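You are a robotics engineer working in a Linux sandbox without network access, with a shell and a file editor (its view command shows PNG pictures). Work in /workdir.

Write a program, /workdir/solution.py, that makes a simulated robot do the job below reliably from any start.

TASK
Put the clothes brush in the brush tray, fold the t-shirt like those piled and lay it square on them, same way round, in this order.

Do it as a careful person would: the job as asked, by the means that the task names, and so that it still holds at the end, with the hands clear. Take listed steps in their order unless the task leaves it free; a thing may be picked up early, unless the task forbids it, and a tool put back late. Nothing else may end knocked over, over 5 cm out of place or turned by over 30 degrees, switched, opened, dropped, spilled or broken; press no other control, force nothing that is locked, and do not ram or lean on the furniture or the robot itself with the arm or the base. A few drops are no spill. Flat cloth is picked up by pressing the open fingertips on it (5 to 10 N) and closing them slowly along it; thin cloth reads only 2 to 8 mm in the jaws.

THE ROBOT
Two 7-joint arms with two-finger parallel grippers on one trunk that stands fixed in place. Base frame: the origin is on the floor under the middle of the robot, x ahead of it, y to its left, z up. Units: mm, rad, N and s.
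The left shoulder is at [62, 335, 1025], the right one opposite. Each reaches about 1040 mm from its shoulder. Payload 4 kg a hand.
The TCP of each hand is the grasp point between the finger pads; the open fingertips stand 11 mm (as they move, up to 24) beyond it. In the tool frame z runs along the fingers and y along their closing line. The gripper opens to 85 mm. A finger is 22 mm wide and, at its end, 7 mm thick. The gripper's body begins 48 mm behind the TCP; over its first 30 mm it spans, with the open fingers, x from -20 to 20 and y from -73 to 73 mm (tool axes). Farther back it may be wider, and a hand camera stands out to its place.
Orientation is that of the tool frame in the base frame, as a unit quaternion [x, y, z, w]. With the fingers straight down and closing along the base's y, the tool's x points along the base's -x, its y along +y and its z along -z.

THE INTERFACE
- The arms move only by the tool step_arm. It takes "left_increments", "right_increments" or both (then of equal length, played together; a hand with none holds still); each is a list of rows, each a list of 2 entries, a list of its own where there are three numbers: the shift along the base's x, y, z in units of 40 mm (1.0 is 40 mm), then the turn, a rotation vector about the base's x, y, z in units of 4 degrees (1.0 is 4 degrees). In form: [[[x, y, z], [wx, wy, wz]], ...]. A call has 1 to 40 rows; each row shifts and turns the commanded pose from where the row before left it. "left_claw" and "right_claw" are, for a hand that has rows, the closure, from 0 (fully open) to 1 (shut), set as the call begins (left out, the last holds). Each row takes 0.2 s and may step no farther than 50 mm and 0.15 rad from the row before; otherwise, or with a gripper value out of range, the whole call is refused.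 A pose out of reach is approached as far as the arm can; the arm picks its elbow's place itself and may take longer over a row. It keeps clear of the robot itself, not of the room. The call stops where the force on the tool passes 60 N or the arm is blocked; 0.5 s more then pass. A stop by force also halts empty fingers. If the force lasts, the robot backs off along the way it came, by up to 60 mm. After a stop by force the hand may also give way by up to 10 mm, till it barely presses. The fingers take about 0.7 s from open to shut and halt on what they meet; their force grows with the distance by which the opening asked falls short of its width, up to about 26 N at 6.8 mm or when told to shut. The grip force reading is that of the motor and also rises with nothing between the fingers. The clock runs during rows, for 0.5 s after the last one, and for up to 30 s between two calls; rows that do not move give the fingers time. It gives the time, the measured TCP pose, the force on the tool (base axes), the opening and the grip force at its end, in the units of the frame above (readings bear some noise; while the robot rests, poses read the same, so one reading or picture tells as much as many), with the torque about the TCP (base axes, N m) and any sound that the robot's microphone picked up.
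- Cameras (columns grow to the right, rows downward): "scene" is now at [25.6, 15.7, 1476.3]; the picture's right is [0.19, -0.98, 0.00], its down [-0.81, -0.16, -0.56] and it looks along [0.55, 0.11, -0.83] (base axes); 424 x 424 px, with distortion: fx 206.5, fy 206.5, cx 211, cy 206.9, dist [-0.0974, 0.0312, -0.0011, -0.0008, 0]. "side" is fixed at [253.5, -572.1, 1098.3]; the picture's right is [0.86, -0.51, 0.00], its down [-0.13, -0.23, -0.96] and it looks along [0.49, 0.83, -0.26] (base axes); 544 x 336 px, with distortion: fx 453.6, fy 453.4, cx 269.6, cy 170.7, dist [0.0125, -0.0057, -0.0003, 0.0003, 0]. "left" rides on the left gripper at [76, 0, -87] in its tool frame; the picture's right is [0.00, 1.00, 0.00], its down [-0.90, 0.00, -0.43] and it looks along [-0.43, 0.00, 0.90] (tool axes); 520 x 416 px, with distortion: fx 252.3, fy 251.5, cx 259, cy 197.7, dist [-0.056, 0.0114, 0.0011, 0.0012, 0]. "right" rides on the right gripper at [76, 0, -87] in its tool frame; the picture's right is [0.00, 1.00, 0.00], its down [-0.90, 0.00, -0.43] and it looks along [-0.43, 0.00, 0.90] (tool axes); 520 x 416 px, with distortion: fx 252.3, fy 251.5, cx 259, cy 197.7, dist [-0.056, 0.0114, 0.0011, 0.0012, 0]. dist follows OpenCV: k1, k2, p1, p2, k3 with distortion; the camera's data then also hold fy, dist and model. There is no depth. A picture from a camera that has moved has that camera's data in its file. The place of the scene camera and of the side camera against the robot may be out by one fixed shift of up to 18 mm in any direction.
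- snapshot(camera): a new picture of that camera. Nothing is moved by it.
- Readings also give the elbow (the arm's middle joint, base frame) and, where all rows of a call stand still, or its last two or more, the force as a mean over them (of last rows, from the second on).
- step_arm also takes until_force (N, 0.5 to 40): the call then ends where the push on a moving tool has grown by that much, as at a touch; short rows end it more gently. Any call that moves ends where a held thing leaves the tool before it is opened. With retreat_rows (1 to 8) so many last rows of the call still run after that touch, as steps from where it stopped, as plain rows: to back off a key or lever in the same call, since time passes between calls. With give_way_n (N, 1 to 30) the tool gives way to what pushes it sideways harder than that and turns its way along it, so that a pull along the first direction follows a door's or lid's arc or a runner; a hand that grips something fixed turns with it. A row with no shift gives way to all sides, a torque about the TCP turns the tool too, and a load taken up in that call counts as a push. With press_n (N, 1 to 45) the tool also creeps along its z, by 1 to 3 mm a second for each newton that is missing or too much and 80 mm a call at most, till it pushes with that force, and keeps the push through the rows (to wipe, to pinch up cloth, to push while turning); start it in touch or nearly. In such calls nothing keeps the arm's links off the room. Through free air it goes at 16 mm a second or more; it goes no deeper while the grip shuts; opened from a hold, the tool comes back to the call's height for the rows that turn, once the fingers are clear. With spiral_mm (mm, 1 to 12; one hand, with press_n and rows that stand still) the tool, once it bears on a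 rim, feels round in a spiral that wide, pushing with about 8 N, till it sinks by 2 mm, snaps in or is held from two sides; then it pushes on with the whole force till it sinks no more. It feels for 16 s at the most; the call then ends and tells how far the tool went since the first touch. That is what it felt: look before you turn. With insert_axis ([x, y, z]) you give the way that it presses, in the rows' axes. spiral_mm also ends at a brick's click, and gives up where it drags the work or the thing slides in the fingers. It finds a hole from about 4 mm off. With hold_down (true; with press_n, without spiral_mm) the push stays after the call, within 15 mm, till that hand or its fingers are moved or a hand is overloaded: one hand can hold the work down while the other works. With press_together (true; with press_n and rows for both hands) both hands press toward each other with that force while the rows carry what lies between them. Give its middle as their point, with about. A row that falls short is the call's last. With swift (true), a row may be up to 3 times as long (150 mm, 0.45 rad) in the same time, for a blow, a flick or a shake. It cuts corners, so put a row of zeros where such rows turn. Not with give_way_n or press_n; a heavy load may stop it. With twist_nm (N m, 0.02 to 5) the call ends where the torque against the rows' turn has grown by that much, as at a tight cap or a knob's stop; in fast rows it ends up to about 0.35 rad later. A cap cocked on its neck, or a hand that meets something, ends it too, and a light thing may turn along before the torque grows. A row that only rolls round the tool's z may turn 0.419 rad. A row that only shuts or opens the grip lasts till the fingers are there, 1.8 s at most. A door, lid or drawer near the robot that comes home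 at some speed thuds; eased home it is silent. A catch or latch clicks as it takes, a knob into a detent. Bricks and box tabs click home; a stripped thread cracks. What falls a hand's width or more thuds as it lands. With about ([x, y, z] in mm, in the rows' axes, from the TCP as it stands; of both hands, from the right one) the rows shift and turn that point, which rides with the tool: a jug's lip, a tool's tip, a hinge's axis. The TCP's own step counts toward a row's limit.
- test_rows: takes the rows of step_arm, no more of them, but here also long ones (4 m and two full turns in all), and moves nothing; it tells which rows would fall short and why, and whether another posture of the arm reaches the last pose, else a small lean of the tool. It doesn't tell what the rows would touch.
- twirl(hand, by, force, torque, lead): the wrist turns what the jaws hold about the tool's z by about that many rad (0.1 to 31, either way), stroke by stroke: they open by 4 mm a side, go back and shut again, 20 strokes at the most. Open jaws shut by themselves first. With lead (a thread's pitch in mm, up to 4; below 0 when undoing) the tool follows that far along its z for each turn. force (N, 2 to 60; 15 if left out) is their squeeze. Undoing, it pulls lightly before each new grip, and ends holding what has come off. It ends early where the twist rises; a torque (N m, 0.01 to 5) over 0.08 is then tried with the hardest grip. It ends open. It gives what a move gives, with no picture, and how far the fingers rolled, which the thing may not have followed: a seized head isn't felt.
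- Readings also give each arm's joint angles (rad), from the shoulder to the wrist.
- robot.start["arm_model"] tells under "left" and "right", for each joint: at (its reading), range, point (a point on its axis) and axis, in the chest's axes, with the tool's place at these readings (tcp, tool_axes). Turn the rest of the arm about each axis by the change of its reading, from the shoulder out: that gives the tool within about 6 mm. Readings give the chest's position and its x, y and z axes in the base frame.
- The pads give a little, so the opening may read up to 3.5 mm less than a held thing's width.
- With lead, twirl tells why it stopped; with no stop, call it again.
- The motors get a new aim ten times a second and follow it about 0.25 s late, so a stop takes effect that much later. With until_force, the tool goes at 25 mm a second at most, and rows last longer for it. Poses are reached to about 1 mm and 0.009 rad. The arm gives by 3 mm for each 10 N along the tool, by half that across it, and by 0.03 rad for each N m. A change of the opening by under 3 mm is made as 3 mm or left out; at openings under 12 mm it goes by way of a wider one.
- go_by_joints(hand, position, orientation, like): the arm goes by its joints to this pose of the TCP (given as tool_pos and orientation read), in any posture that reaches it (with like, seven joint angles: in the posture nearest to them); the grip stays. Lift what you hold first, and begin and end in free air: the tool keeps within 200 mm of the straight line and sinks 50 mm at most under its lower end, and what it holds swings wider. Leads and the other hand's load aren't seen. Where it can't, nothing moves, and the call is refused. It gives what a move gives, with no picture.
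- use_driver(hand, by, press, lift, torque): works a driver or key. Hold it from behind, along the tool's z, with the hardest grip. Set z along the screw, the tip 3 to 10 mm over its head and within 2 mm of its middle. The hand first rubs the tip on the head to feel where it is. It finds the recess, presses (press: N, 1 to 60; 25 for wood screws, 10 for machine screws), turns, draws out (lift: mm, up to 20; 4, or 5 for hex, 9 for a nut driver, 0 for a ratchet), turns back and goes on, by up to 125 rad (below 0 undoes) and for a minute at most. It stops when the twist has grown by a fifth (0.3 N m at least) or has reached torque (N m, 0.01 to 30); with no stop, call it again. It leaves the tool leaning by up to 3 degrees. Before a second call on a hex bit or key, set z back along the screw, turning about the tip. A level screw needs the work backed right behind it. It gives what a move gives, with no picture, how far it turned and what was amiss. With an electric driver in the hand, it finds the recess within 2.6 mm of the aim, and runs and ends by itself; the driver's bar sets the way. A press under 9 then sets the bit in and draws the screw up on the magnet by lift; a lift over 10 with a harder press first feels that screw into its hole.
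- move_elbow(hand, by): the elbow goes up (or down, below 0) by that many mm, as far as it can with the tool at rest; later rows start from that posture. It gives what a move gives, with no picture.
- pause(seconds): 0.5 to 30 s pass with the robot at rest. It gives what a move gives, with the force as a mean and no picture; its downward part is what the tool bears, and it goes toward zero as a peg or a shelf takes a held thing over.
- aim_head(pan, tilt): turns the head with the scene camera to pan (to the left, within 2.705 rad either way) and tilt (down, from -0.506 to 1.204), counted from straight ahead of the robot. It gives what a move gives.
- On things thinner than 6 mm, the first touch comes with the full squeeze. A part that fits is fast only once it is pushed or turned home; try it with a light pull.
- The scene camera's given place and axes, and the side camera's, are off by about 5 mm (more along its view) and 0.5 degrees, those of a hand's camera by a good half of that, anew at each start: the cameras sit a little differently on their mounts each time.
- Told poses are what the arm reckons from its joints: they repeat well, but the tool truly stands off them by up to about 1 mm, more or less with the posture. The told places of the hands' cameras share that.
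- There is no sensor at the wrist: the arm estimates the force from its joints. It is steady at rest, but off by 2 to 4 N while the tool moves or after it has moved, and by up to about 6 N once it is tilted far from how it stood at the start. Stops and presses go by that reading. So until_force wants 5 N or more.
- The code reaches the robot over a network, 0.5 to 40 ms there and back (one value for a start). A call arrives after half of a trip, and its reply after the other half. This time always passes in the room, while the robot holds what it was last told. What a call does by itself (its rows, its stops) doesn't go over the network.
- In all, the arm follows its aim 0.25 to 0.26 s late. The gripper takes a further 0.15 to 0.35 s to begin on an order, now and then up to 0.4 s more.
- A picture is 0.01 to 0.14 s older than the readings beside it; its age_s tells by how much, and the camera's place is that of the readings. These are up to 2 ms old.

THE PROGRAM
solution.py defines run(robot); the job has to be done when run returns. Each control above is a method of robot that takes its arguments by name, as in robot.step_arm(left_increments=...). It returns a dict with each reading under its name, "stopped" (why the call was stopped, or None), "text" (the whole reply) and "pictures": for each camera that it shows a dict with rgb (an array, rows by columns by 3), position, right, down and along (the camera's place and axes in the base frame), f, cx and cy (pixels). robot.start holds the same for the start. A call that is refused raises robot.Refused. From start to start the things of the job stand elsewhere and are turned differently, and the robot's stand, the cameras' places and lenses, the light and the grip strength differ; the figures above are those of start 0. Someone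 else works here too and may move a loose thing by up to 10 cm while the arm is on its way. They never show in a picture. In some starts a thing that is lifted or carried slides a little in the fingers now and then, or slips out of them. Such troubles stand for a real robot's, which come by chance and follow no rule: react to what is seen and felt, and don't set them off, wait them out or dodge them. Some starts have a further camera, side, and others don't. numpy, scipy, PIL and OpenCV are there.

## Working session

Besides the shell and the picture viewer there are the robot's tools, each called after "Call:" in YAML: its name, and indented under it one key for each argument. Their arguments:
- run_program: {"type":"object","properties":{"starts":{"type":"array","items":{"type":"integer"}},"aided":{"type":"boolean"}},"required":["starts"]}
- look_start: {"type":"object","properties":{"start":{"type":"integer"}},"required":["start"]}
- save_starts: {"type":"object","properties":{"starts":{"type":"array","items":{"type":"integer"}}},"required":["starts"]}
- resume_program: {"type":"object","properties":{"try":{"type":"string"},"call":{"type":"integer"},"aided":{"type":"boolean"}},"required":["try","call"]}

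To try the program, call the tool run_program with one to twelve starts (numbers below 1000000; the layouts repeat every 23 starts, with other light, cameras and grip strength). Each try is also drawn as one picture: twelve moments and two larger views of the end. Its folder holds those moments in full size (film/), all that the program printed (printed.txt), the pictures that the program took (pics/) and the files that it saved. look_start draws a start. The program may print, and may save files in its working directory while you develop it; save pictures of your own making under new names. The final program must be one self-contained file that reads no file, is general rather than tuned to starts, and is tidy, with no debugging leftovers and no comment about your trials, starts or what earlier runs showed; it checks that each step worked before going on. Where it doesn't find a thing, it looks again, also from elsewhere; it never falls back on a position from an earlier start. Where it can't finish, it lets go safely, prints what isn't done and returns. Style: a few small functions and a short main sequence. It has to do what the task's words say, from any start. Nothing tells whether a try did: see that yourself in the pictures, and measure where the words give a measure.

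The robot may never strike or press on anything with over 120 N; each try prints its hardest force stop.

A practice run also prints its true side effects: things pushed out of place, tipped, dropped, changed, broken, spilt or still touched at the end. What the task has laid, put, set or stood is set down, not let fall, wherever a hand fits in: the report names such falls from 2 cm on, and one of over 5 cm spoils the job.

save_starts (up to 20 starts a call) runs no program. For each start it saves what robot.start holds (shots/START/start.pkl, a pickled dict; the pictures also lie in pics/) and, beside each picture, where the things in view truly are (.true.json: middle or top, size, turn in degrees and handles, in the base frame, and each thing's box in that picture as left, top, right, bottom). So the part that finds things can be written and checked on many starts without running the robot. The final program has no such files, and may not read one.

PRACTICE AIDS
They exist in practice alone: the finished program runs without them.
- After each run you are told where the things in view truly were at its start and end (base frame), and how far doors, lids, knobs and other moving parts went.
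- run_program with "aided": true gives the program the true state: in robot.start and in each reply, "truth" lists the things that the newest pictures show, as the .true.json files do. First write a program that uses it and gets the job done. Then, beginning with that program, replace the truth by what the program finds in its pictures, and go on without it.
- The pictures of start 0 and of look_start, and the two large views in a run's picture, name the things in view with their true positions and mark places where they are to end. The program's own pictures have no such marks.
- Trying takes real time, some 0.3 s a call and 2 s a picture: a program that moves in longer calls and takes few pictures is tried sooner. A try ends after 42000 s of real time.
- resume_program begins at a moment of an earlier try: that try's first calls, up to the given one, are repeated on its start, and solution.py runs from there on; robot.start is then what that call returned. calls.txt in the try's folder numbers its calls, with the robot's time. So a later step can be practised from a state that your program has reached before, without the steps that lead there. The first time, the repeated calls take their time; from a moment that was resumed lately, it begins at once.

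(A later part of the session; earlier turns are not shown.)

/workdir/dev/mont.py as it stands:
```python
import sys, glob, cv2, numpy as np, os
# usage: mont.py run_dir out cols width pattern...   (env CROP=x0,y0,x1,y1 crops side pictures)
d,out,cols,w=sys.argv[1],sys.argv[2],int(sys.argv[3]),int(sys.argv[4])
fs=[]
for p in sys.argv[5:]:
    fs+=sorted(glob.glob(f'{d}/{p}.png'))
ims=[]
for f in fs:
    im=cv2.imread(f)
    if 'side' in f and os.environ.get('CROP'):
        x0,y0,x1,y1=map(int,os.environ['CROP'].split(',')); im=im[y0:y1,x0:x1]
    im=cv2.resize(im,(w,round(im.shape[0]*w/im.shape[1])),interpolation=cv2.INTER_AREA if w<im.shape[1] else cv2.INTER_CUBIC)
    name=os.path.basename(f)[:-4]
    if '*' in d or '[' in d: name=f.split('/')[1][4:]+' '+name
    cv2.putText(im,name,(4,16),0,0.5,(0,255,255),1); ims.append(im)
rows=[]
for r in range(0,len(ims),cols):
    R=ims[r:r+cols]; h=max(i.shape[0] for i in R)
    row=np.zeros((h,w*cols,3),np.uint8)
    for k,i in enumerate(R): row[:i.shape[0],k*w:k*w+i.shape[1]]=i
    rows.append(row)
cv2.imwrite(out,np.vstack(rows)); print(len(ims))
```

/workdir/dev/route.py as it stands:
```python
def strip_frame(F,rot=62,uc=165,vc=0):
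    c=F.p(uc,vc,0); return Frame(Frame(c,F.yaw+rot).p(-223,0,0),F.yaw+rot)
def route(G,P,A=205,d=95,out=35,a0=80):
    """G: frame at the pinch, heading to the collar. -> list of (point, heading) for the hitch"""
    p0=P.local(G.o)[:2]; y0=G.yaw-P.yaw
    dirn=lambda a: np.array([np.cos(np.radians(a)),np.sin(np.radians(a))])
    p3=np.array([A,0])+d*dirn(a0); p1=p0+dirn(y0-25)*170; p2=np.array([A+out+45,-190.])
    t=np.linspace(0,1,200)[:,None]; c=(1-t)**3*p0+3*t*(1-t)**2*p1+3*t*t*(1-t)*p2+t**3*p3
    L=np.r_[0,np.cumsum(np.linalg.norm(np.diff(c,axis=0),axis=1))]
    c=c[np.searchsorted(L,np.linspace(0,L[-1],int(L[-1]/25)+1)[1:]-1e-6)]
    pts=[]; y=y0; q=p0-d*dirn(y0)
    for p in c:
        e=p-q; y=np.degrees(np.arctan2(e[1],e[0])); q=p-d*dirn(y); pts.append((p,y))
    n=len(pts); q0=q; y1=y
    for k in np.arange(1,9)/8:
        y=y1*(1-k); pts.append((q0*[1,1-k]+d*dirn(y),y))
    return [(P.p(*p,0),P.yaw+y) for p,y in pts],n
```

```bash
cd /workdir; grep -v truth runs/014_start14/log.txt | cut -c1-150 | tail -34; python3 dev/mont.py runs/014_start14/pics pics/m.png 4 400 '0[2-4]*_right'
```

```text
brush moved 0.0
move t=9.8 wall=15  | r [681.9, -89.0, 774.8] F[1.3, 0.3, 0.4] w62.4 g0.3
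still t=11.6 wall=19  | r [681.9, -89.2, 774.7] F[1.4, 0.5, 0.3] w40.0 g42.3
move t=14.2 wall=25  | r [715.4, -228.9, 787.5] F[0.6, 1.2, 1.1] w40.0 g41.6
move t=15.6 wall=29 stopped in row 3 (right hand): the force on the tool changed by as muc | r [715.7, -228.4, 778.5] F[0.8, 0.6, 0.5] w40.0 g42.3
still t=16.5 wall=31  | r [714.8, -228.5, 778.5] F[0.7, 0.4, 0.1] w50.1 g0.1
move t=18.8 wall=34  | r [713.6, -228.2, 961.9] F[0.6, 1.1, 0.6] w50.1 g0.1
move t=25.6 wall=45  | l [898.9, 44.9, 808.3] F[1.8, -1.9, -1.1] w42.4 g0.0 | r [549.6, 50.1, 805.6] F[1.1, 0.1, -0.5] w42.0 g0.0
move t=27.1 wall=47  | l [897.4, 46.4, 804.9] F[1.1, -1.0, -3.2] w42.4 g0.0 | r [548.8, 50.5, 806.4] F[1.0, 0.2, -0.8] w42.0 g0.0
move t=27.8 wall=48  | l [898.1, 46.8, 820.2] F[1.2, -1.1, -3.6] w42.4 g0.0 | r [548.8, 51.6, 821.2] F[1.1, -0.3, 0.4] w42.0 g0.1
move t=31.5 wall=53  | l [805.1, 251.8, 1113.9] F[1.4, -1.6, -2.5] w42.4 g0.1 | r [635.2, -56.6, 1115.1] F[1.1, -0.2, -0.8] w42.0 g0.2
move t=36.0 wall=59  | l [834.4, 236.0, 805.0] F[1.5, -2.9, -3.1] w42.4 g0.1 | r [665.4, -73.9, 806.4] F[1.4, -0.3, -0.5] w42.0 g0.0
still t=37.1 wall=60  | l [834.3, 236.0, 804.9] F[1.3, -2.9, -3.6] w25.6 g0.0 | r [664.2, -73.8, 806.4] F[1.2, -0.3, -0.1] w26.0 g0.0
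move t=38.6 wall=63  | l [866.2, 218.4, 879.0] F[1.9, -2.3, -3.3] w25.6 g0.1 | r [695.6, -90.6, 880.8] F[0.8, -0.7, -0.4] w26.0 g0.0
move t=41.1 wall=67  | l [688.7, 131.3, 1021.5] F[0.7, -0.2, -2.8] w84.8 g0.1 | r [559.7, -91.4, 959.4] F[1.0, -0.9, -1.3] w85.2 g0.1
S [585.8558945  -54.27737247 740.        ] 61.14293489374322
move t=44.6 wall=72  | l [693.0, 138.1, 809.3] F[1.3, -1.4, -1.6] w84.8 g0.1
move t=45.3 wall=73  | l [693.4, 138.4, 814.8] F[1.1, -1.0, -1.9] w84.8 g0.1
move t=46.4 wall=75  | l [691.5, 139.1, 858.6] F[-0.2, -0.1, -0.7] w84.8 g0.1
   pile at [0. 0.] 0.0
drag t=49.1 wall=78  | l [867.4, 344.3, 857.4] F[1.8, -1.6, -0.7] w84.8 g0.0
   pile at [0. 0.] 0.0
drag t=52.2 wall=82  | l [862.1, 641.4, 854.5] F[2.4, -1.3, -0.9] w84.8 g0.1
   pile at [0. 0.] 0.0
swing t=56.1 wall=88  | l [972.9, 539.5, 850.3] F[2.5, -2.0, -2.2] w84.8 g0.1
   pile at [0. 0.] 0.0
flip t=59.7 wall=94  | l [745.4, 526.1, 878.1] F[0.5, -0.3, -2.3] w84.8 g0.1
   pile at [0. 0.] 0.0
lay t=62.8 wall=100  | l [566.3, 514.6, 816.5] F[0.3, -1.4, 1.5] w85.5 g0.0
   pile at [-15.  -1.] 0.0
move t=64.5 wall=105  | l [580.0, 515.6, 830.1] F[0.6, -1.3, -2.1] w55.2 g0.0
move t=69.7 wall=111  | l [605.1, 517.9, 1041.4] F[0.9, 1.0, -1.2] w55.2 g0.1
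still t=71.0 wall=113  | l [605.1, 517.9, 1041.3] F[0.7, 1.2, -1.3] w85.2 g0.1
   pile at [-12.  -0.] 0.0
7
```

View /workdir/pics/m.png

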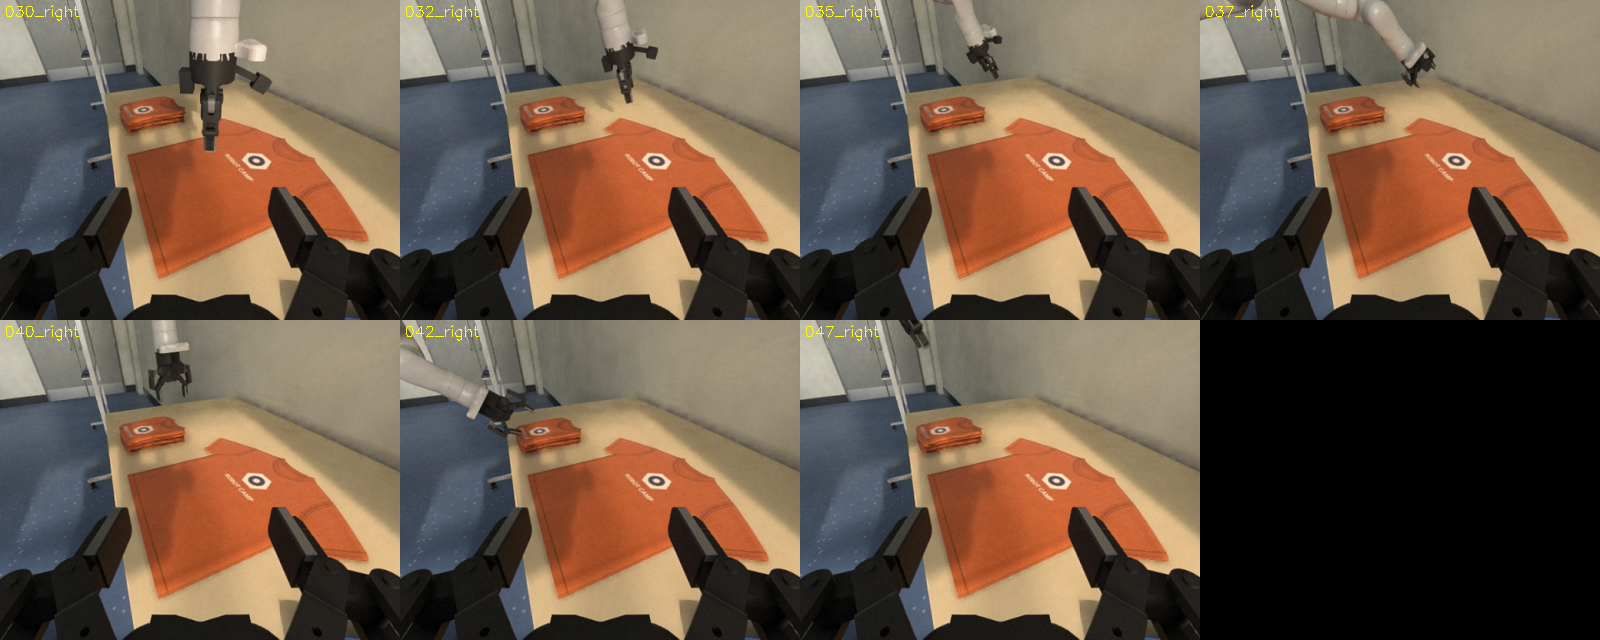

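```bash
cd /workdir; cat dev/lib.py dev/route.py dev/e7.py > solution.py
```

```text
(no output)
```

Call:
run_program:
  starts: [0,3,6,8,10,11,13,14,18,19,21,22]
  aided: true

```text
start 0: the program ran to its end; ended at 83 s after 44 calls; force stops 0; side effects: none; picture: runs/015_start0/film.png
truly, at the start (base frame, mm): clothes brush middle [692.0, 77.0, 754.0], turned 13.0 degrees; brush tray top [717.0, -78.0, 744.0], turned 9.0 degrees; orange camp t-shirt middle [704.0, 292.0, 742.0], its own corners (two of the hem, then the upper outer ends) [[441.0, 403.0, 742.0], [515.0, 78.0, 742.0], [872.0, 71.0, 743.0], [760.0, 563.0, 743.0]], the middle of its top edge [901.0, 337.0, 742.0], 100% lying open; folded camp t-shirt middle [538.0, 631.0, 771.0], turned -90.0 degrees; folded camp t-shirt middle [537.0, 620.0, 750.0], turned -92.0 degrees; brush tray middle [717.0, -78.0, 754.0], turned 9.0 degrees
truly, at the end (base frame, mm): clothes brush middle [717.0, -78.0, 758.0], turned 9.0 degrees; brush tray top [717.0, -78.0, 744.0], turned 9.0 degrees; orange camp t-shirt middle [541.0, 637.0, 799.0], its own corners (two of the hem, then the upper outer ends) [[646.0, 625.0, 792.0], [650.0, 602.0, 785.0], [566.0, 660.0, 797.0], [574.0, 582.0, 805.0]], the middle of its top edge [640.0, 651.0, 798.0], 24% lying open; brush tray middle [717.0, -78.0, 754.0], turned 9.0 degrees; folded camp t-shirt middle [538.0, 631.0, 771.0], turned -90.0 degrees; folded camp t-shirt middle [537.0, 620.0, 750.0], turned -92.0 degrees

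start 3: the program ran to its end; ended at 81 s after 44 calls; force stops 0; side effects: none; picture: runs/015_start3/film.png
truly, at the start (base frame, mm): clothes brush middle [636.0, -42.0, 754.0], turned 30.0 degrees; brush tray top [724.0, -218.0, 744.0], turned 23.0 degrees; orange camp t-shirt middle [757.0, 196.0, 742.0], its own corners (two of the hem, then the upper outer ends) [[501.0, 323.0, 742.0], [554.0, -5.0, 742.0], [910.0, -35.0, 743.0], [830.0, 463.0, 743.0]], the middle of its top edge [957.0, 228.0, 742.0], 100% lying open; brush tray middle [724.0, -218.0, 754.0], turned 23.0 degrees
truly, at the end (base frame, mm): clothes brush middle [725.0, -218.0, 758.0], turned 23.0 degrees; brush tray top [724.0, -218.0, 744.0], turned 23.0 degrees; orange camp t-shirt middle [653.0, 604.0, 800.0], its own corners (two of the hem, then the upper outer ends) [[734.0, 656.0, 793.0], [762.0, 630.0, 793.0], [669.0, 650.0, 796.0], [708.0, 573.0, 797.0]], the middle of its top edge [726.0, 657.0, 795.0], 22% lying open; folded camp t-shirt middle [644.0, 596.0, 771.0], turned -62.0 degrees; brush tray middle [724.0, -218.0, 754.0], turned 23.0 degrees; folded camp t-shirt middle [651.0, 593.0, 750.0], turned -65.0 degrees

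start 6: the program ran to its end; ended at 78 s after 44 calls; force stops 0; side effects: none; picture: runs/015_start6/film.png
truly, at the start (base frame, mm): clothes brush middle [628.0, -39.0, 754.0], turned 22.0 degrees; brush tray top [683.0, -145.0, 744.0], turned 5.0 degrees; orange camp t-shirt middle [735.0, 231.0, 742.0], its own corners (two of the hem, then the upper outer ends) [[471.0, 339.0, 742.0], [548.0, 15.0, 742.0], [905.0, 12.0, 743.0], [788.0, 503.0, 743.0]], the middle of its top edge [932.0, 278.0, 742.0], 100% lying open; folded camp t-shirt middle [555.0, 557.0, 771.0], turned -63.0 degrees; folded camp t-shirt middle [557.0, 555.0, 750.0], turned -66.0 degrees; brush tray middle [683.0, -145.0, 754.0], turned 5.0 degrees
truly, at the end (base frame, mm): clothes brush middle [683.0, -146.0, 758.0], turned 5.0 degrees; brush tray top [683.0, -145.0, 744.0], turned 5.0 degrees; orange camp t-shirt middle [555.0, 559.0, 796.0], its own corners (two of the hem, then the upper outer ends) [[638.0, 602.0, 791.0], [659.0, 576.0, 787.0], [577.0, 602.0, 794.0], [611.0, 554.0, 798.0]], the middle of its top edge [635.0, 633.0, 788.0], 25% lying open; brush tray middle [683.0, -145.0, 754.0], turned 5.0 degrees; folded camp t-shirt middle [555.0, 557.0, 771.0], turned -63.0 degrees; folded camp t-shirt middle [557.0, 555.0, 750.0], turned -66.0 degrees

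start 8: the program ran to its end; ended at 79 s after 43 calls; force stops 0; side effects: none; picture: runs/015_start8/film.png
truly, at the start (base frame, mm): clothes brush middle [602.0, -40.0, 754.0], turned 12.0 degrees; brush tray top [659.0, -199.0, 744.0], turned -20.0 degrees; orange camp t-shirt middle [733.0, 205.0, 742.0], its own corners (two of the hem, then the upper outer ends) [[489.0, 352.0, 742.0], [516.0, 20.0, 742.0], [869.0, -37.0, 743.0], [827.0, 466.0, 743.0]], the middle of its top edge [935.0, 222.0, 742.0], 100% lying open; brush tray middle [659.0, -199.0, 754.0], turned -20.0 degrees
truly, at the end (base frame, mm): clothes brush middle [660.0, -199.0, 758.0], turned -20.0 degrees; orange camp t-shirt middle [702.0, 612.0, 796.0], its own corners (two of the hem, then the upper outer ends) [[788.0, 591.0, 786.0], [785.0, 567.0, 760.0], [745.0, 633.0, 795.0], [737.0, 573.0, 797.0]], the middle of its top edge [796.0, 595.0, 781.0], 24% lying open; brush tray middle [659.0, -199.0, 754.0], turned -20.0 degrees; folded camp t-shirt middle [652.0, 618.0, 771.0], turned -97.0 degrees; folded camp t-shirt middle [663.0, 608.0, 750.0], turned -101.0 degrees

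start 10: the program crashed; ended at 9 s after 4 calls; force stops 0; side effects: none; picture: runs/015_start10/film.png
truly, at the start (base frame, mm): clothes brush middle [693.0, 130.0, 754.0], turned -8.0 degrees; brush tray top [665.0, -57.0, 744.0], turned 47.0 degrees; orange camp t-shirt middle [731.0, 349.0, 742.0], its own corners (two of the hem, then the upper outer ends) [[475.0, 475.0, 742.0], [531.0, 147.0, 742.0], [887.0, 120.0, 743.0], [802.0, 617.0, 743.0]], the middle of its top edge [931.0, 383.0, 742.0], 100% lying open; brush tray middle [665.0, -57.0, 754.0], turned 47.0 degrees
truly, at the end (base frame, mm): clothes brush middle [693.0, 130.0, 754.0], turned -8.0 degrees; brush tray top [665.0, -57.0, 744.0], turned 47.0 degrees; orange camp t-shirt middle [731.0, 349.0, 742.0], its own corners (two of the hem, then the upper outer ends) [[475.0, 475.0, 742.0], [531.0, 147.0, 742.0], [887.0, 120.0, 743.0], [802.0, 617.0, 743.0]], the middle of its top edge [931.0, 383.0, 742.0], 100% lying open; brush tray middle [665.0, -57.0, 754.0], turned 47.0 degrees; folded camp t-shirt middle [563.0, 695.0, 771.0], turned -83.0 degrees; folded camp t-shirt middle [563.0, 684.0, 750.0], turned -86.0 degrees
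Traceback (most recent call last):
  File "solution.py", line 214, in run
    roll_round(b); P=b.P=pile_frame(b,F); print('pile',P.o,P.yaw); brush(b); sides(b,F,S,C,LAYS[lay])
                                                                   ~~~~~^^^
  File "solution.py", line 145, in brush
    b.move(right=[B.tip(0,0,150,15)],claw=1-62/85,step=48); TT=things(b)
    ~~~~~~^^^^^^^^^^^^^^^^^^^^^^^^^^^^^^^^^^^^^^^^^^^^^^^^
  File "solution.py", line 61, in move
    return s.play(paths,claw,tag,**kw)
           ~~~~~~^^^^^^^^^^^^^^^^^^^^^
  File "solution.py", line 44, in play
    print(s.last['text']); raise RuntimeError('short '+h+' '+tag)
                           ^^^^^^^^^^^^^^^^^^^^^^^^^^^^^^^^^^^^^^
RuntimeError: short right move

start 11: the program crashed; ended at 31 s after 15 calls; force stops 0; side effects: camp tee is still touched; picture: runs/015_start11/film.png
truly, at the start (base frame, mm): clothes brush middle [670.0, -102.0, 754.0], turned -3.0 degrees; brush tray top [715.0, -234.0, 744.0], turned -19.0 degrees; orange camp t-shirt middle [751.0, 144.0, 742.0], its own corners (two of the hem, then the upper outer ends) [[501.0, 282.0, 742.0], [540.0, -49.0, 742.0], [895.0, -94.0, 743.0], [835.0, 408.0, 743.0]], the middle of its top edge [952.0, 167.0, 742.0], 100% lying open; brush tray middle [715.0, -234.0, 754.0], turned -19.0 degrees; folded camp t-shirt middle [630.0, 507.0, 771.0], turned -103.0 degrees; folded camp t-shirt middle [626.0, 501.0, 750.0], turned -105.0 degrees
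truly, at the end (base frame, mm): clothes brush middle [715.0, -233.0, 758.0], turned -19.0 degrees; brush tray top [715.0, -234.0, 744.0], turned -19.0 degrees; orange camp t-shirt middle [750.0, 134.0, 751.0], its own corners (two of the hem, then the upper outer ends) [[503.0, 253.0, 742.0], [536.0, 4.0, 742.0], [888.0, -49.0, 742.0], [837.0, 379.0, 742.0]], the middle of its top edge [952.0, 137.0, 742.0], 84% lying open; brush tray middle [715.0, -234.0, 754.0], turned -19.0 degrees
Traceback (most recent call last):
  File "solution.py", line 214, in run
    roll_round(b); P=b.P=pile_frame(b,F); print('pile',P.o,P.yaw); brush(b); sides(b,F,S,C,LAYS[lay])
                                                                             ~~~~~^^^^^^^^^^^^^^^^^^^
  File "solution.py", line 199, in sides
    path([(F,-C,60,0)],step=30); b.sync('left'); b.sync('right')
    ~~~~^^^^^^^^^^^^^^^^^^^^^^^
  File "solution.py", line 195, in path
    return b.move(left=[p[0] for p in P],right=[p[1] for p in P],**k)
           ~~~~~~^^^^^^^^^^^^^^^^^^^^^^^^^^^^^^^^^^^^^^^^^^^^^^^^^^^^
  File "solution.py", line 61, in move
    return s.play(paths,claw,tag,**kw)
           ~~~~~~^^^^^^^^^^^^^^^^^^^^^
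  File "solution.py", line 44, in play
    print(s.last['text']); raise RuntimeError('short '+h+' '+tag)
                           ^^^^^^^^^^^^^^^^^^^^^^^^^^^^^^^^^^^^^^
RuntimeError: short left move

start 13: the program ran to its end; ended at 85 s after 44 calls; force stops 0; side effects: none; picture: runs/015_start13/film.png
truly, at the start (base frame, mm): clothes brush middle [623.0, 0.0, 754.0], turned 11.0 degrees; brush tray top [634.0, -180.0, 744.0], turned -13.0 degrees; orange camp t-shirt middle [735.0, 208.0, 742.0], its own corners (two of the hem, then the upper outer ends) [[488.0, 351.0, 742.0], [521.0, 20.0, 742.0], [874.0, -32.0, 743.0], [825.0, 470.0, 743.0]], the middle of its top edge [937.0, 228.0, 742.0], 100% lying open; brush tray middle [634.0, -180.0, 754.0], turned -13.0 degrees
truly, at the end (base frame, mm): clothes brush middle [633.0, -181.0, 758.0], turned -13.0 degrees; brush tray top [634.0, -180.0, 744.0], turned -13.0 degrees; orange camp t-shirt middle [691.0, 631.0, 797.0], its own corners (two of the hem, then the upper outer ends) [[799.0, 622.0, 792.0], [795.0, 616.0, 793.0], [730.0, 666.0, 795.0], [700.0, 580.0, 791.0]], the middle of its top edge [793.0, 625.0, 795.0], 23% lying open; brush tray middle [634.0, -180.0, 754.0], turned -13.0 degrees; folded camp t-shirt middle [691.0, 628.0, 771.0], turned -98.0 degrees; folded camp t-shirt middle [687.0, 619.0, 750.0], turned -101.0 degrees

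start 14: the program ran to its end; ended at 89 s after 44 calls; force stops 0; side effects: none; picture: runs/015_start14/film.png
truly, at the start (base frame, mm): clothes brush middle [688.0, -88.0, 754.0], turned 13.0 degrees; brush tray top [720.0, -232.0, 744.0], turned -34.0 degrees; orange camp t-shirt middle [760.0, 140.0, 742.0], its own corners (two of the hem, then the upper outer ends) [[531.0, 310.0, 742.0], [526.0, -23.0, 742.0], [871.0, -114.0, 743.0], [879.0, 391.0, 743.0]], the middle of its top edge [963.0, 137.0, 742.0], 100% lying open; brush tray middle [720.0, -232.0, 754.0], turned -34.0 degrees; folded camp t-shirt middle [658.0, 522.0, 771.0], turned -86.0 degrees; folded camp t-shirt middle [660.0, 517.0, 750.0], turned -88.0 degrees
truly, at the end (base frame, mm): clothes brush middle [720.0, -232.0, 758.0], turned -34.0 degrees; brush tray top [720.0, -232.0, 744.0], turned -34.0 degrees; orange camp t-shirt middle [654.0, 523.0, 795.0], its own corners (two of the hem, then the upper outer ends) [[760.0, 526.0, 792.0], [763.0, 499.0, 792.0], [671.0, 547.0, 795.0], [697.0, 477.0, 792.0]], the middle of its top edge [752.0, 551.0, 793.0], 26% lying open; folded camp t-shirt middle [658.0, 522.0, 771.0], turned -86.0 degrees; folded camp t-shirt middle [660.0, 517.0, 750.0], turned -88.0 degrees; brush tray middle [720.0, -232.0, 754.0], turned -34.0 degrees

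start 18: the program ran to its end; ended at 85 s after 48 calls; force stops 0; side effects: none; picture: runs/015_start18/film.png
truly, at the start (base frame, mm): clothes brush middle [625.0, -28.0, 754.0], turned -8.0 degrees; brush tray top [631.0, -175.0, 744.0], turned 39.0 degrees; orange camp t-shirt middle [767.0, 203.0, 742.0], its own corners (two of the hem, then the upper outer ends) [[536.0, 369.0, 742.0], [535.0, 36.0, 742.0], [882.0, -50.0, 743.0], [882.0, 455.0, 743.0]], the middle of its top edge [970.0, 203.0, 742.0], 100% lying open; brush tray middle [631.0, -175.0, 754.0], turned 39.0 degrees
truly, at the end (base frame, mm): clothes brush middle [632.0, -173.0, 758.0], turned 39.0 degrees; brush tray top [631.0, -175.0, 744.0], turned 39.0 degrees; orange camp t-shirt middle [710.0, 607.0, 798.0], its own corners (two of the hem, then the upper outer ends) [[795.0, 558.0, 766.0], [787.0, 526.0, 759.0], [745.0, 637.0, 798.0], [739.0, 575.0, 805.0]], the middle of its top edge [796.0, 586.0, 783.0], 23% lying open; brush tray middle [631.0, -175.0, 754.0], turned 39.0 degrees; folded camp t-shirt middle [673.0, 622.0, 771.0], turned -109.0 degrees; folded camp t-shirt middle [677.0, 614.0, 750.0], turned -113.0 degrees

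start 19: the program ran to its end; ended at 85 s after 43 calls; force stops 0; side effects: none; picture: runs/015_start19/film.png
truly, at the start (base frame, mm): clothes brush middle [664.0, -68.0, 754.0], turned 7.0 degrees; brush tray top [720.0, -276.0, 744.0], turned -30.0 degrees; orange camp t-shirt middle [744.0, 150.0, 742.0], its own corners (two of the hem, then the upper outer ends) [[491.0, 281.0, 742.0], [539.0, -48.0, 742.0], [894.0, -84.0, 743.0], [822.0, 416.0, 743.0]], the middle of its top edge [945.0, 179.0, 742.0], 100% lying open; brush tray middle [720.0, -276.0, 754.0], turned -30.0 degrees
truly, at the end (base frame, mm): clothes brush middle [720.0, -278.0, 758.0], turned -30.0 degrees; orange camp t-shirt middle [696.0, 558.0, 799.0], its own corners (two of the hem, then the upper outer ends) [[796.0, 614.0, 787.0], [806.0, 592.0, 779.0], [693.0, 596.0, 800.0], [731.0, 506.0, 792.0]], the middle of its top edge [754.0, 638.0, 794.0], 23% lying open; folded camp t-shirt middle [674.0, 541.0, 771.0], turned -56.0 degrees; folded camp t-shirt middle [681.0, 535.0, 750.0], turned -60.0 degrees; brush tray middle [720.0, -276.0, 754.0], turned -30.0 degrees

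start 21: the program ran to its end; ended at 81 s after 44 calls; force stops 0; side effects: none; picture: runs/015_start21/film.png
truly, at the start (base frame, mm): clothes brush middle [676.0, -89.0, 754.0], turned -1.0 degrees; brush tray top [682.0, -225.0, 744.0], turned -5.0 degrees; orange camp t-shirt middle [746.0, 174.0, 742.0], its own corners (two of the hem, then the upper outer ends) [[490.0, 300.0, 742.0], [544.0, -28.0, 742.0], [900.0, -56.0, 743.0], [817.0, 442.0, 743.0]], the middle of its top edge [945.0, 207.0, 742.0], 100% lying open; brush tray middle [682.0, -225.0, 754.0], turned -5.0 degrees
truly, at the end (base frame, mm): clothes brush middle [682.0, -225.0, 758.0], turned -4.0 degrees; brush tray top [682.0, -225.0, 744.0], turned -5.0 degrees; orange camp t-shirt middle [707.0, 579.0, 798.0], its own corners (two of the hem, then the upper outer ends) [[807.0, 597.0, 801.0], [823.0, 580.0, 784.0], [729.0, 587.0, 797.0], [733.0, 542.0, 804.0]], the middle of its top edge [806.0, 589.0, 806.0], 24% lying open; folded camp t-shirt middle [703.0, 580.0, 771.0], turned -82.0 degrees; brush tray middle [682.0, -225.0, 754.0], turned -5.0 degrees; folded camp t-shirt middle [704.0, 570.0, 750.0], turned -84.0 degrees

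start 22: the program ran to its end; ended at 86 s after 44 calls; force stops 0; side effects: none; picture: runs/015_start22/film.png
truly, at the start (base frame, mm): clothes brush middle [677.0, 38.0, 754.0], turned -9.0 degrees; brush tray top [673.0, -84.0, 744.0], turned 17.0 degrees; orange camp t-shirt middle [719.0, 303.0, 742.0], its own corners (two of the hem, then the upper outer ends) [[454.0, 411.0, 742.0], [532.0, 87.0, 742.0], [889.0, 84.0, 743.0], [771.0, 575.0, 743.0]], the middle of its top edge [916.0, 350.0, 742.0], 100% lying open; brush tray middle [673.0, -84.0, 754.0], turned 17.0 degrees
truly, at the end (base frame, mm): clothes brush middle [674.0, -84.0, 758.0], turned 17.0 degrees; brush tray top [673.0, -84.0, 744.0], turned 17.0 degrees; orange camp t-shirt middle [593.0, 713.0, 796.0], its own corners (two of the hem, then the upper outer ends) [[691.0, 740.0, 792.0], [714.0, 693.0, 793.0], [615.0, 746.0, 794.0], [639.0, 654.0, 791.0]], the middle of its top edge [686.0, 737.0, 793.0], 24% lying open; brush tray middle [673.0, -84.0, 754.0], turned 17.0 degrees; folded camp t-shirt middle [591.0, 711.0, 771.0], turned -79.0 degrees; folded camp t-shirt middle [592.0, 699.0, 750.0], turned -82.0 degrees
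```

```bash
cd /workdir; ls; ls dev runs | head -200; cat dev/lib.py
```

```text
dev
looks
pics
runs
shots
solution.py
start0
dev:
e1.py
e2.py
e3.py
e4.py
e5.py
e6.py
e7.py
fin.py
fin2.py
lib.py
look.py
mont.py
piles.py
reach.py
route.py
seq.py
vis.py

runs:
003_start0
004_start0
004_start1
005_start0
005_start1
006_start0
006_start1
006_start2
006_start3
007_start0
007_start1
007_start2
007_start3
007_start4
007_start5
008_start0
008_start1
008_start2
008_start3
008_start4
008_start5
008_start6
008_start7
009_start0
010_start1
010_start10
010_start11
010_start2
010_start3
010_start4
010_start5
010_start6
010_start7
010_start8
010_start9
011_start12
011_start13
011_start14
011_start15
011_start16
011_start17
011_start18
011_start19
011_start20
011_start21
011_start22
012_start0
012_start11
012_start7
013_start0
013_start1
013_start11
013_start12
013_start14
013_start16
013_start7
013_start9
014_start14
014_start21
014_start6
015_start0
015_start10
015_start11
015_start13
015_start14
015_start18
015_start19
015_start21
015_start22
015_start3
015_start6
015_start8
import numpy as np, cv2, time, json, pickle
from scipy.spatial.transform import Rotation as Rot, Slerp

T0=time.time()
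def print(*a):
    with open('log.txt','a') as f: f.write(' '.join(str(x) for x in a)+'\n')
def unit(v):
    v=np.asarray(v,float); return v/np.linalg.norm(v)

def frame(z, y):
    z=unit(z); y=np.asarray(y,float); y=unit(y-z*(y@z))
    return Rot.from_matrix(np.column_stack([np.cross(y,z),y,z]))

def down(yaw=0, lean=0, roll=0):
    """deg; lean>0: fingers point outward along heading yaw"""
    return Rot.from_euler('z',yaw,degrees=True)*Rot.from_euler('y',-lean,degrees=True)*Rot.from_euler('z',roll,degrees=True)*Rot.from_quat([0,1,0,0])

class Bot:
    def __init__(s, robot):
        s.r=robot; s.last=robot.start; s.n=0
        s.cmd={h:(s.pos(h), s.rot(h)) for h in ('left','right')}
    def pos(s,h): return np.array(s.last[h+'_tool_pos'],float)
    def rot(s,h): return Rot.from_quat(s.last[h+'_orientation'])
    def sync(s,h): s.cmd[h]=(s.pos(h),s.rot(h))
    def log(s,tag,hands=('left','right')):
        L=s.last
        print(tag,'t=%.1f'%L['time'],'wall=%d'%(time.time()-T0),(L['stopped'] or '')[:70],*[f"| {h[0]} {L[h+'_tool_pos']} F{L[h+'_ft_force']} w{L[h+'_grip_width']} g{L[h+'_grip_force']}" for h in hands])
    def play(s, paths, claw=None, tag='', **kw):
        n=len(next(iter(paths.values())))
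        for a in range(0,n,40):
            args=dict(kw)
            for h,P in paths.items():
                p,R=s.cmd[h]; rows=[]
                for q,Q in P[a:a+40]:
                    rows.append([((q-p)/40).tolist(),((Q*R.inv()).as_rotvec()/np.radians(4)).tolist()]); p,R=q,Q
                args[h+'_increments']=rows; s.cmd[h]=(p,R)
                if claw is not None:
                    c=claw[h] if isinstance(claw,dict) else claw
                    if c is not None: args[h+'_claw']=c
            s.last=s.r.step_arm(**args)
            s.log(tag,list(paths))
            for h in paths:
                if not kw and np.linalg.norm(s.pos(h)-s.cmd[h][0])>12:
                    print(s.last['text']); raise RuntimeError('short '+h+' '+tag)
                if s.last['stopped'] or 'press_n' in kw or np.linalg.norm(s.pos(h)-s.cmd[h][0])>8:
                    s.sync(h)
            if s.last['stopped']: break
        return s.last
    def move(s, step=40, turn=0.13, claw=None, tag='move', hold=0, kw={}, **goals):
        """goals: hand -> (p,R) or list of them"""
        goals={h:(g if isinstance(g,list) else [g]) for h,g in goals.items()}
        paths={h:[] for h in goals}; cur=dict(s.cmd)
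        for k in range(len(next(iter(goals.values())))):
            G={h:(np.asarray(g[k][0],float) if g[k][0] is not None else cur[h][0], g[k][1] if g[k][1] is not None else cur[h][1]) for h,g in goals.items()}
            n=max(1,*[int(np.ceil(max(np.linalg.norm(G[h][0]-cur[h][0])/step,(G[h][1]*cur[h][1].inv()).magnitude()/turn))) for h in G])
            for h in G:
                rv=(G[h][1]*cur[h][1].inv()).as_rotvec()
                paths[h]+=[(cur[h][0]+(G[h][0]-cur[h][0])*i/n, Rot.from_rotvec(rv*i/n)*cur[h][1]) for i in range(1,n+1)]
                cur[h]=G[h]
        for h in paths: paths[h]+=[paths[h][-1]]*hold
        return s.play(paths,claw,tag,**kw)
    def still(s,hands,n=1,claw=None,tag='still',**kw):
        return s.play({h:[s.cmd[h]]*n for h in hands},claw,tag,**kw)
    def snap(s,*cams):
        out=[]
        for c in cams:
            r=s.r.snapshot(camera=c); out.append(r['pictures'][c])
        for t in r.get('truth',[]):
            if 'corners' in t and hasattr(s,'P'): print('   truth',*[(k,np.round(s.P.local(t[k])).astype(int).tolist()) for k in ('own_corners','neck','centre')],t['top_z'],t['lies_open'])
            if t['name'].startswith('folded') and t['centre'][2]>760 and hasattr(s,'P'): print('   pile at',np.round(s.P.local(t['centre'])[:2]),t['yaw']+90-s.P.yaw)
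        return out
    def truth(s,name):
        return [t for t in s.r.start['truth'] if t['name']==name]

class Frame:
    def __init__(s,o,yaw):
        s.o=np.array([o[0],o[1],740.]); s.yaw=yaw; s.R=Rot.from_euler('z',yaw,degrees=True)
    def p(s,u,v,h): return s.o+s.R.apply([u,v,h])
    def tip(s,u,v,h,lean=0,side=0,roll=180,ext=24):
        """pose with the fingertips at (u,v,h); side>0: fingers point toward +v"""
        R=s.R*Rot.from_euler('x',side,degrees=True)*down(0,lean,roll)
        return s.p(u,v,h)-R.apply([0,0,ext]),R
    def local(s,P): return s.R.inv().apply(np.asarray(P,float)-s.o)
def shirt_frame(b):
    t=b.truth('orange camp t-shirt')[0]; c=np.array(t['own_corners']); o=(c[0]+c[1])/2; d=np.array(t['neck'])-o
    return Frame(o,np.degrees(np.arctan2(d[1],d[0])))

def roll_round(b,claw=None):
    paths={}
    for h,k in (('left',-1),('right',1)):
        sg=k*np.sign(b.last[h+'_joint angles'][6])
        p,R=b.cmd[h]; paths[h]=[(p,R*Rot.from_rotvec([0,0,sg*np.pi*i/8])) for i in range(1,9)]
    b.play(paths,claw=claw,tag='roll')

def project(c,P):
    d=np.asarray(P,float)-c['position']; z=d@c['along']; x=d@c['right']/z; y=d@c['down']/z
    k1,k2,p1,p2,k3=c['dist']; r=x*x+y*y; g=1+k1*r+k2*r*r+k3*r**3
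    u=c['f']*(x*g+2*p1*x*y+p2*(r+2*x*x))+c['cx']; v=c['fy']*(y*g+p1*(r+2*y*y)+2*p2*x*y)+c['cy']
    bad=(z<1)|(r>3)
    return np.stack([np.where(bad,-1e3,u),np.where(bad,-1e3,v)],-1)
def topview(c,F,h,ur,vr):
    u,v=np.meshgrid(np.arange(*ur),np.arange(*vr),indexing='ij')
    P=F.o+F.R.apply(np.stack([u,v,np.full(u.shape,h)],-1).reshape(-1,3))
    m=project(c,P).astype(np.float32).reshape(*u.shape,2)
    return cv2.remap(c['rgb'],m[...,0],m[...,1],cv2.INTER_LINEAR)
def measure_strip(c,S):
    im=topview(c,S,6,(-80,530),(-170,170)).astype(float)
    m=((im[...,1]<0.66*im[...,0])&(im[...,0]>40)).astype(np.uint8)
    cs=cv2.findContours(m,cv2.RETR_EXTERNAL,cv2.CHAIN_APPROX_NONE)[0]; k=max(cs,key=cv2.contourArea)
    m=cv2.drawContours(np.zeros_like(m),[k],-1,1,-1)
    rows=np.flatnonzero(m.sum(1)>5); hem=np.flatnonzero(m.sum(1)>80)[0]; top=rows[-1]
    E={u:(np.flatnonzero(m[hem+u])[-1]-170,np.flatnonzero(m[hem+u])[0]-170) for u in (20,80,150,220,280,340,390)}
    print('strip hem',hem-80,'len',top-hem,'edges',{u:(int(a),int(b),int(a-b)) for u,(a,b) in E.items()})
    W=(im.min(2)>0.62*im.max(2))&(m>0); W[:hem+265]=0; W[hem+345:]=0; W[:,:110]=0; W[:,230:]=0; print('logo off',(np.nonzero(W)[1].mean()-170-sum(E[280])/4-sum(E[340])/4).round(1))
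    us=np.array(list(E)); mid=np.array([sum(e)/2 for e in E.values()]); k=np.polyfit(us[:5],mid[:5],1)
    return Frame(S.p(hem-80,k[1],0),S.yaw+np.degrees(k[0]))
SH={'left':np.array([62,335,1025.]),'right':np.array([62,-335,1025.])}
def stretch(h,pose): return np.linalg.norm(pose[0]-pose[1].apply([0,0,309.5])-SH[h])
FS={206.5:0,182.0:1,190.5:2,223.4:3,227.8:4,195.1:5,205.0:6,207.4:7,213.2:8,229.2:9,191.9:10,184.6:11,241.4:12,224.3:13,180.6:14,219.0:15,177.2:17,220.3:18,246.2:19,227.6:20,207.1:21,204.8:22}
def which(robot):
    k=FS[robot.start['pictures']['scene']['f']]
    if k==1 and shirt_frame(Bot(robot)).o[0]>520: k=16
    return k
def ext(w): return float(np.interp(w,[0,42,65,85],[24.5,22.6,18,11]))
def easy(hand,pose,lim=700,e=24):
    """turn about the fingertips toward the line from the shoulder till in reach"""
    p,R=pose; tip=p+R.apply([0,0,e]); ax=unit(np.cross(R.apply([0,0,1]),tip-SH[hand]))
    for a in np.arange(0,80,0.5):
        Q=Rot.from_rotvec(ax*np.radians(a))*R; q=tip-Q.apply([0,0,e])
        if stretch(hand,(q,Q))<=lim: break
    if stretch(hand,(q,Q))<=lim:
        for a in np.arange(0,60,0.5):
            Q2=Rot.from_rotvec(-ax*np.radians(a))*Q; q=tip-Q2.apply([0,0,e])
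            if stretch(hand,(q,Q2))>=255: return q,Q2
    raise RuntimeError('far %s %s'%(hand,tip))
def hand(G,u,v,h,head=0,lean=0,fwd=0,side=0,e=24):
    R=G.R*Rot.from_euler('x',side,degrees=True)*Rot.from_euler('y',-fwd,degrees=True)*down(head,lean,180)
    return G.p(u,v,h)-R.apply([0,0,e]),R
def blend(A,B,k): return Frame(A.o+(B.o-A.o)*k,A.yaw+(B.yaw-A.yaw)*k)
def things(b,cam='right'): return b.r.snapshot(camera=cam)['truth']
def brush(b):
    TT=b.r.start['truth']
    for n in range(3):
        t=[t for t in TT if t['name']=='clothes brush'][0]; B=Frame(t['centre'],t['yaw'])
        b.move(right=[B.tip(0,0,150,15)],claw=1-62/85,step=48); TT=things(b)
        t=[t for t in TT if t['name']=='clothes brush'][0]; B0=B; B=Frame(t['centre'],t['yaw']); print('brush moved',np.linalg.norm(B.o-B0.o))
        t=[t for t in TT+b.r.start['truth'] if 'top' in t and 'tray' in t['name']][0]; T=Frame(t['top'],t['yaw'])
        b.move(right=[B.tip(0,0,60,15),B.tip(0,0,11,15)],step=40)
        b.still(['right'],1,claw=1)
        b.move(right=[B.tip(0,0,50,15),T.tip(0,0,50,15),T.tip(0,0,25,15)],step=35,kw=dict(swift=False))
        if b.last['right_grip_width']>30: break
    b.move(right=[T.tip(0,0,10,15)],step=5,kw=dict(until_force=5))
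    b.still(['right'],1,claw=1-50/85)
    b.move(right=[T.tip(0,0,200,15)],step=40)
    return T
def pile_frame(b,F):
    b.move(left=F.tip(120,330,280,15),step=48)
    t=max([t for t in things(b,'left') if t['name'].startswith('folded')],key=lambda t:t['centre'][2]); return Frame(t['centre'],t['yaw']+90)
def cloth_mask(im):
    im=im.astype(float); return ((im[...,1]<0.66*im[...,0])&(im[...,0]>40)).astype(np.uint8)
def measure_packet(c,K,h=14):
    m=cloth_mask(topview(c,K,h,(-170,170),(-150,150)))
    cs=cv2.findContours(m,cv2.RETR_EXTERNAL,cv2.CHAIN_APPROX_NONE)[0]; k=max(cs,key=cv2.contourArea)
    m=cv2.drawContours(np.zeros_like(m),[k],-1,1,-1)
    rows=np.flatnonzero(m.sum(1)>90); a,z=rows[0],rows[-1]; us=np.arange(a+25,z-25)
    L=np.array([np.flatnonzero(m[u])[-1] for u in us])-150; R=np.array([np.flatnonzero(m[u])[0] for u in us])-150
    k=np.polyfit(us-(a+114),(L+R)/2,1); w=np.median(L-R)
    print('packet near',a-170,'len',z-a,np.flatnonzero(m.sum(1)>3)[-1]-a,'w',(L-R)[::30],'mid',k[1].round(),'turn',np.degrees(k[0]).round(1))
    return Frame(K.p(a+114-170,k[1],0),K.yaw+np.degrees(k[0])),w
```

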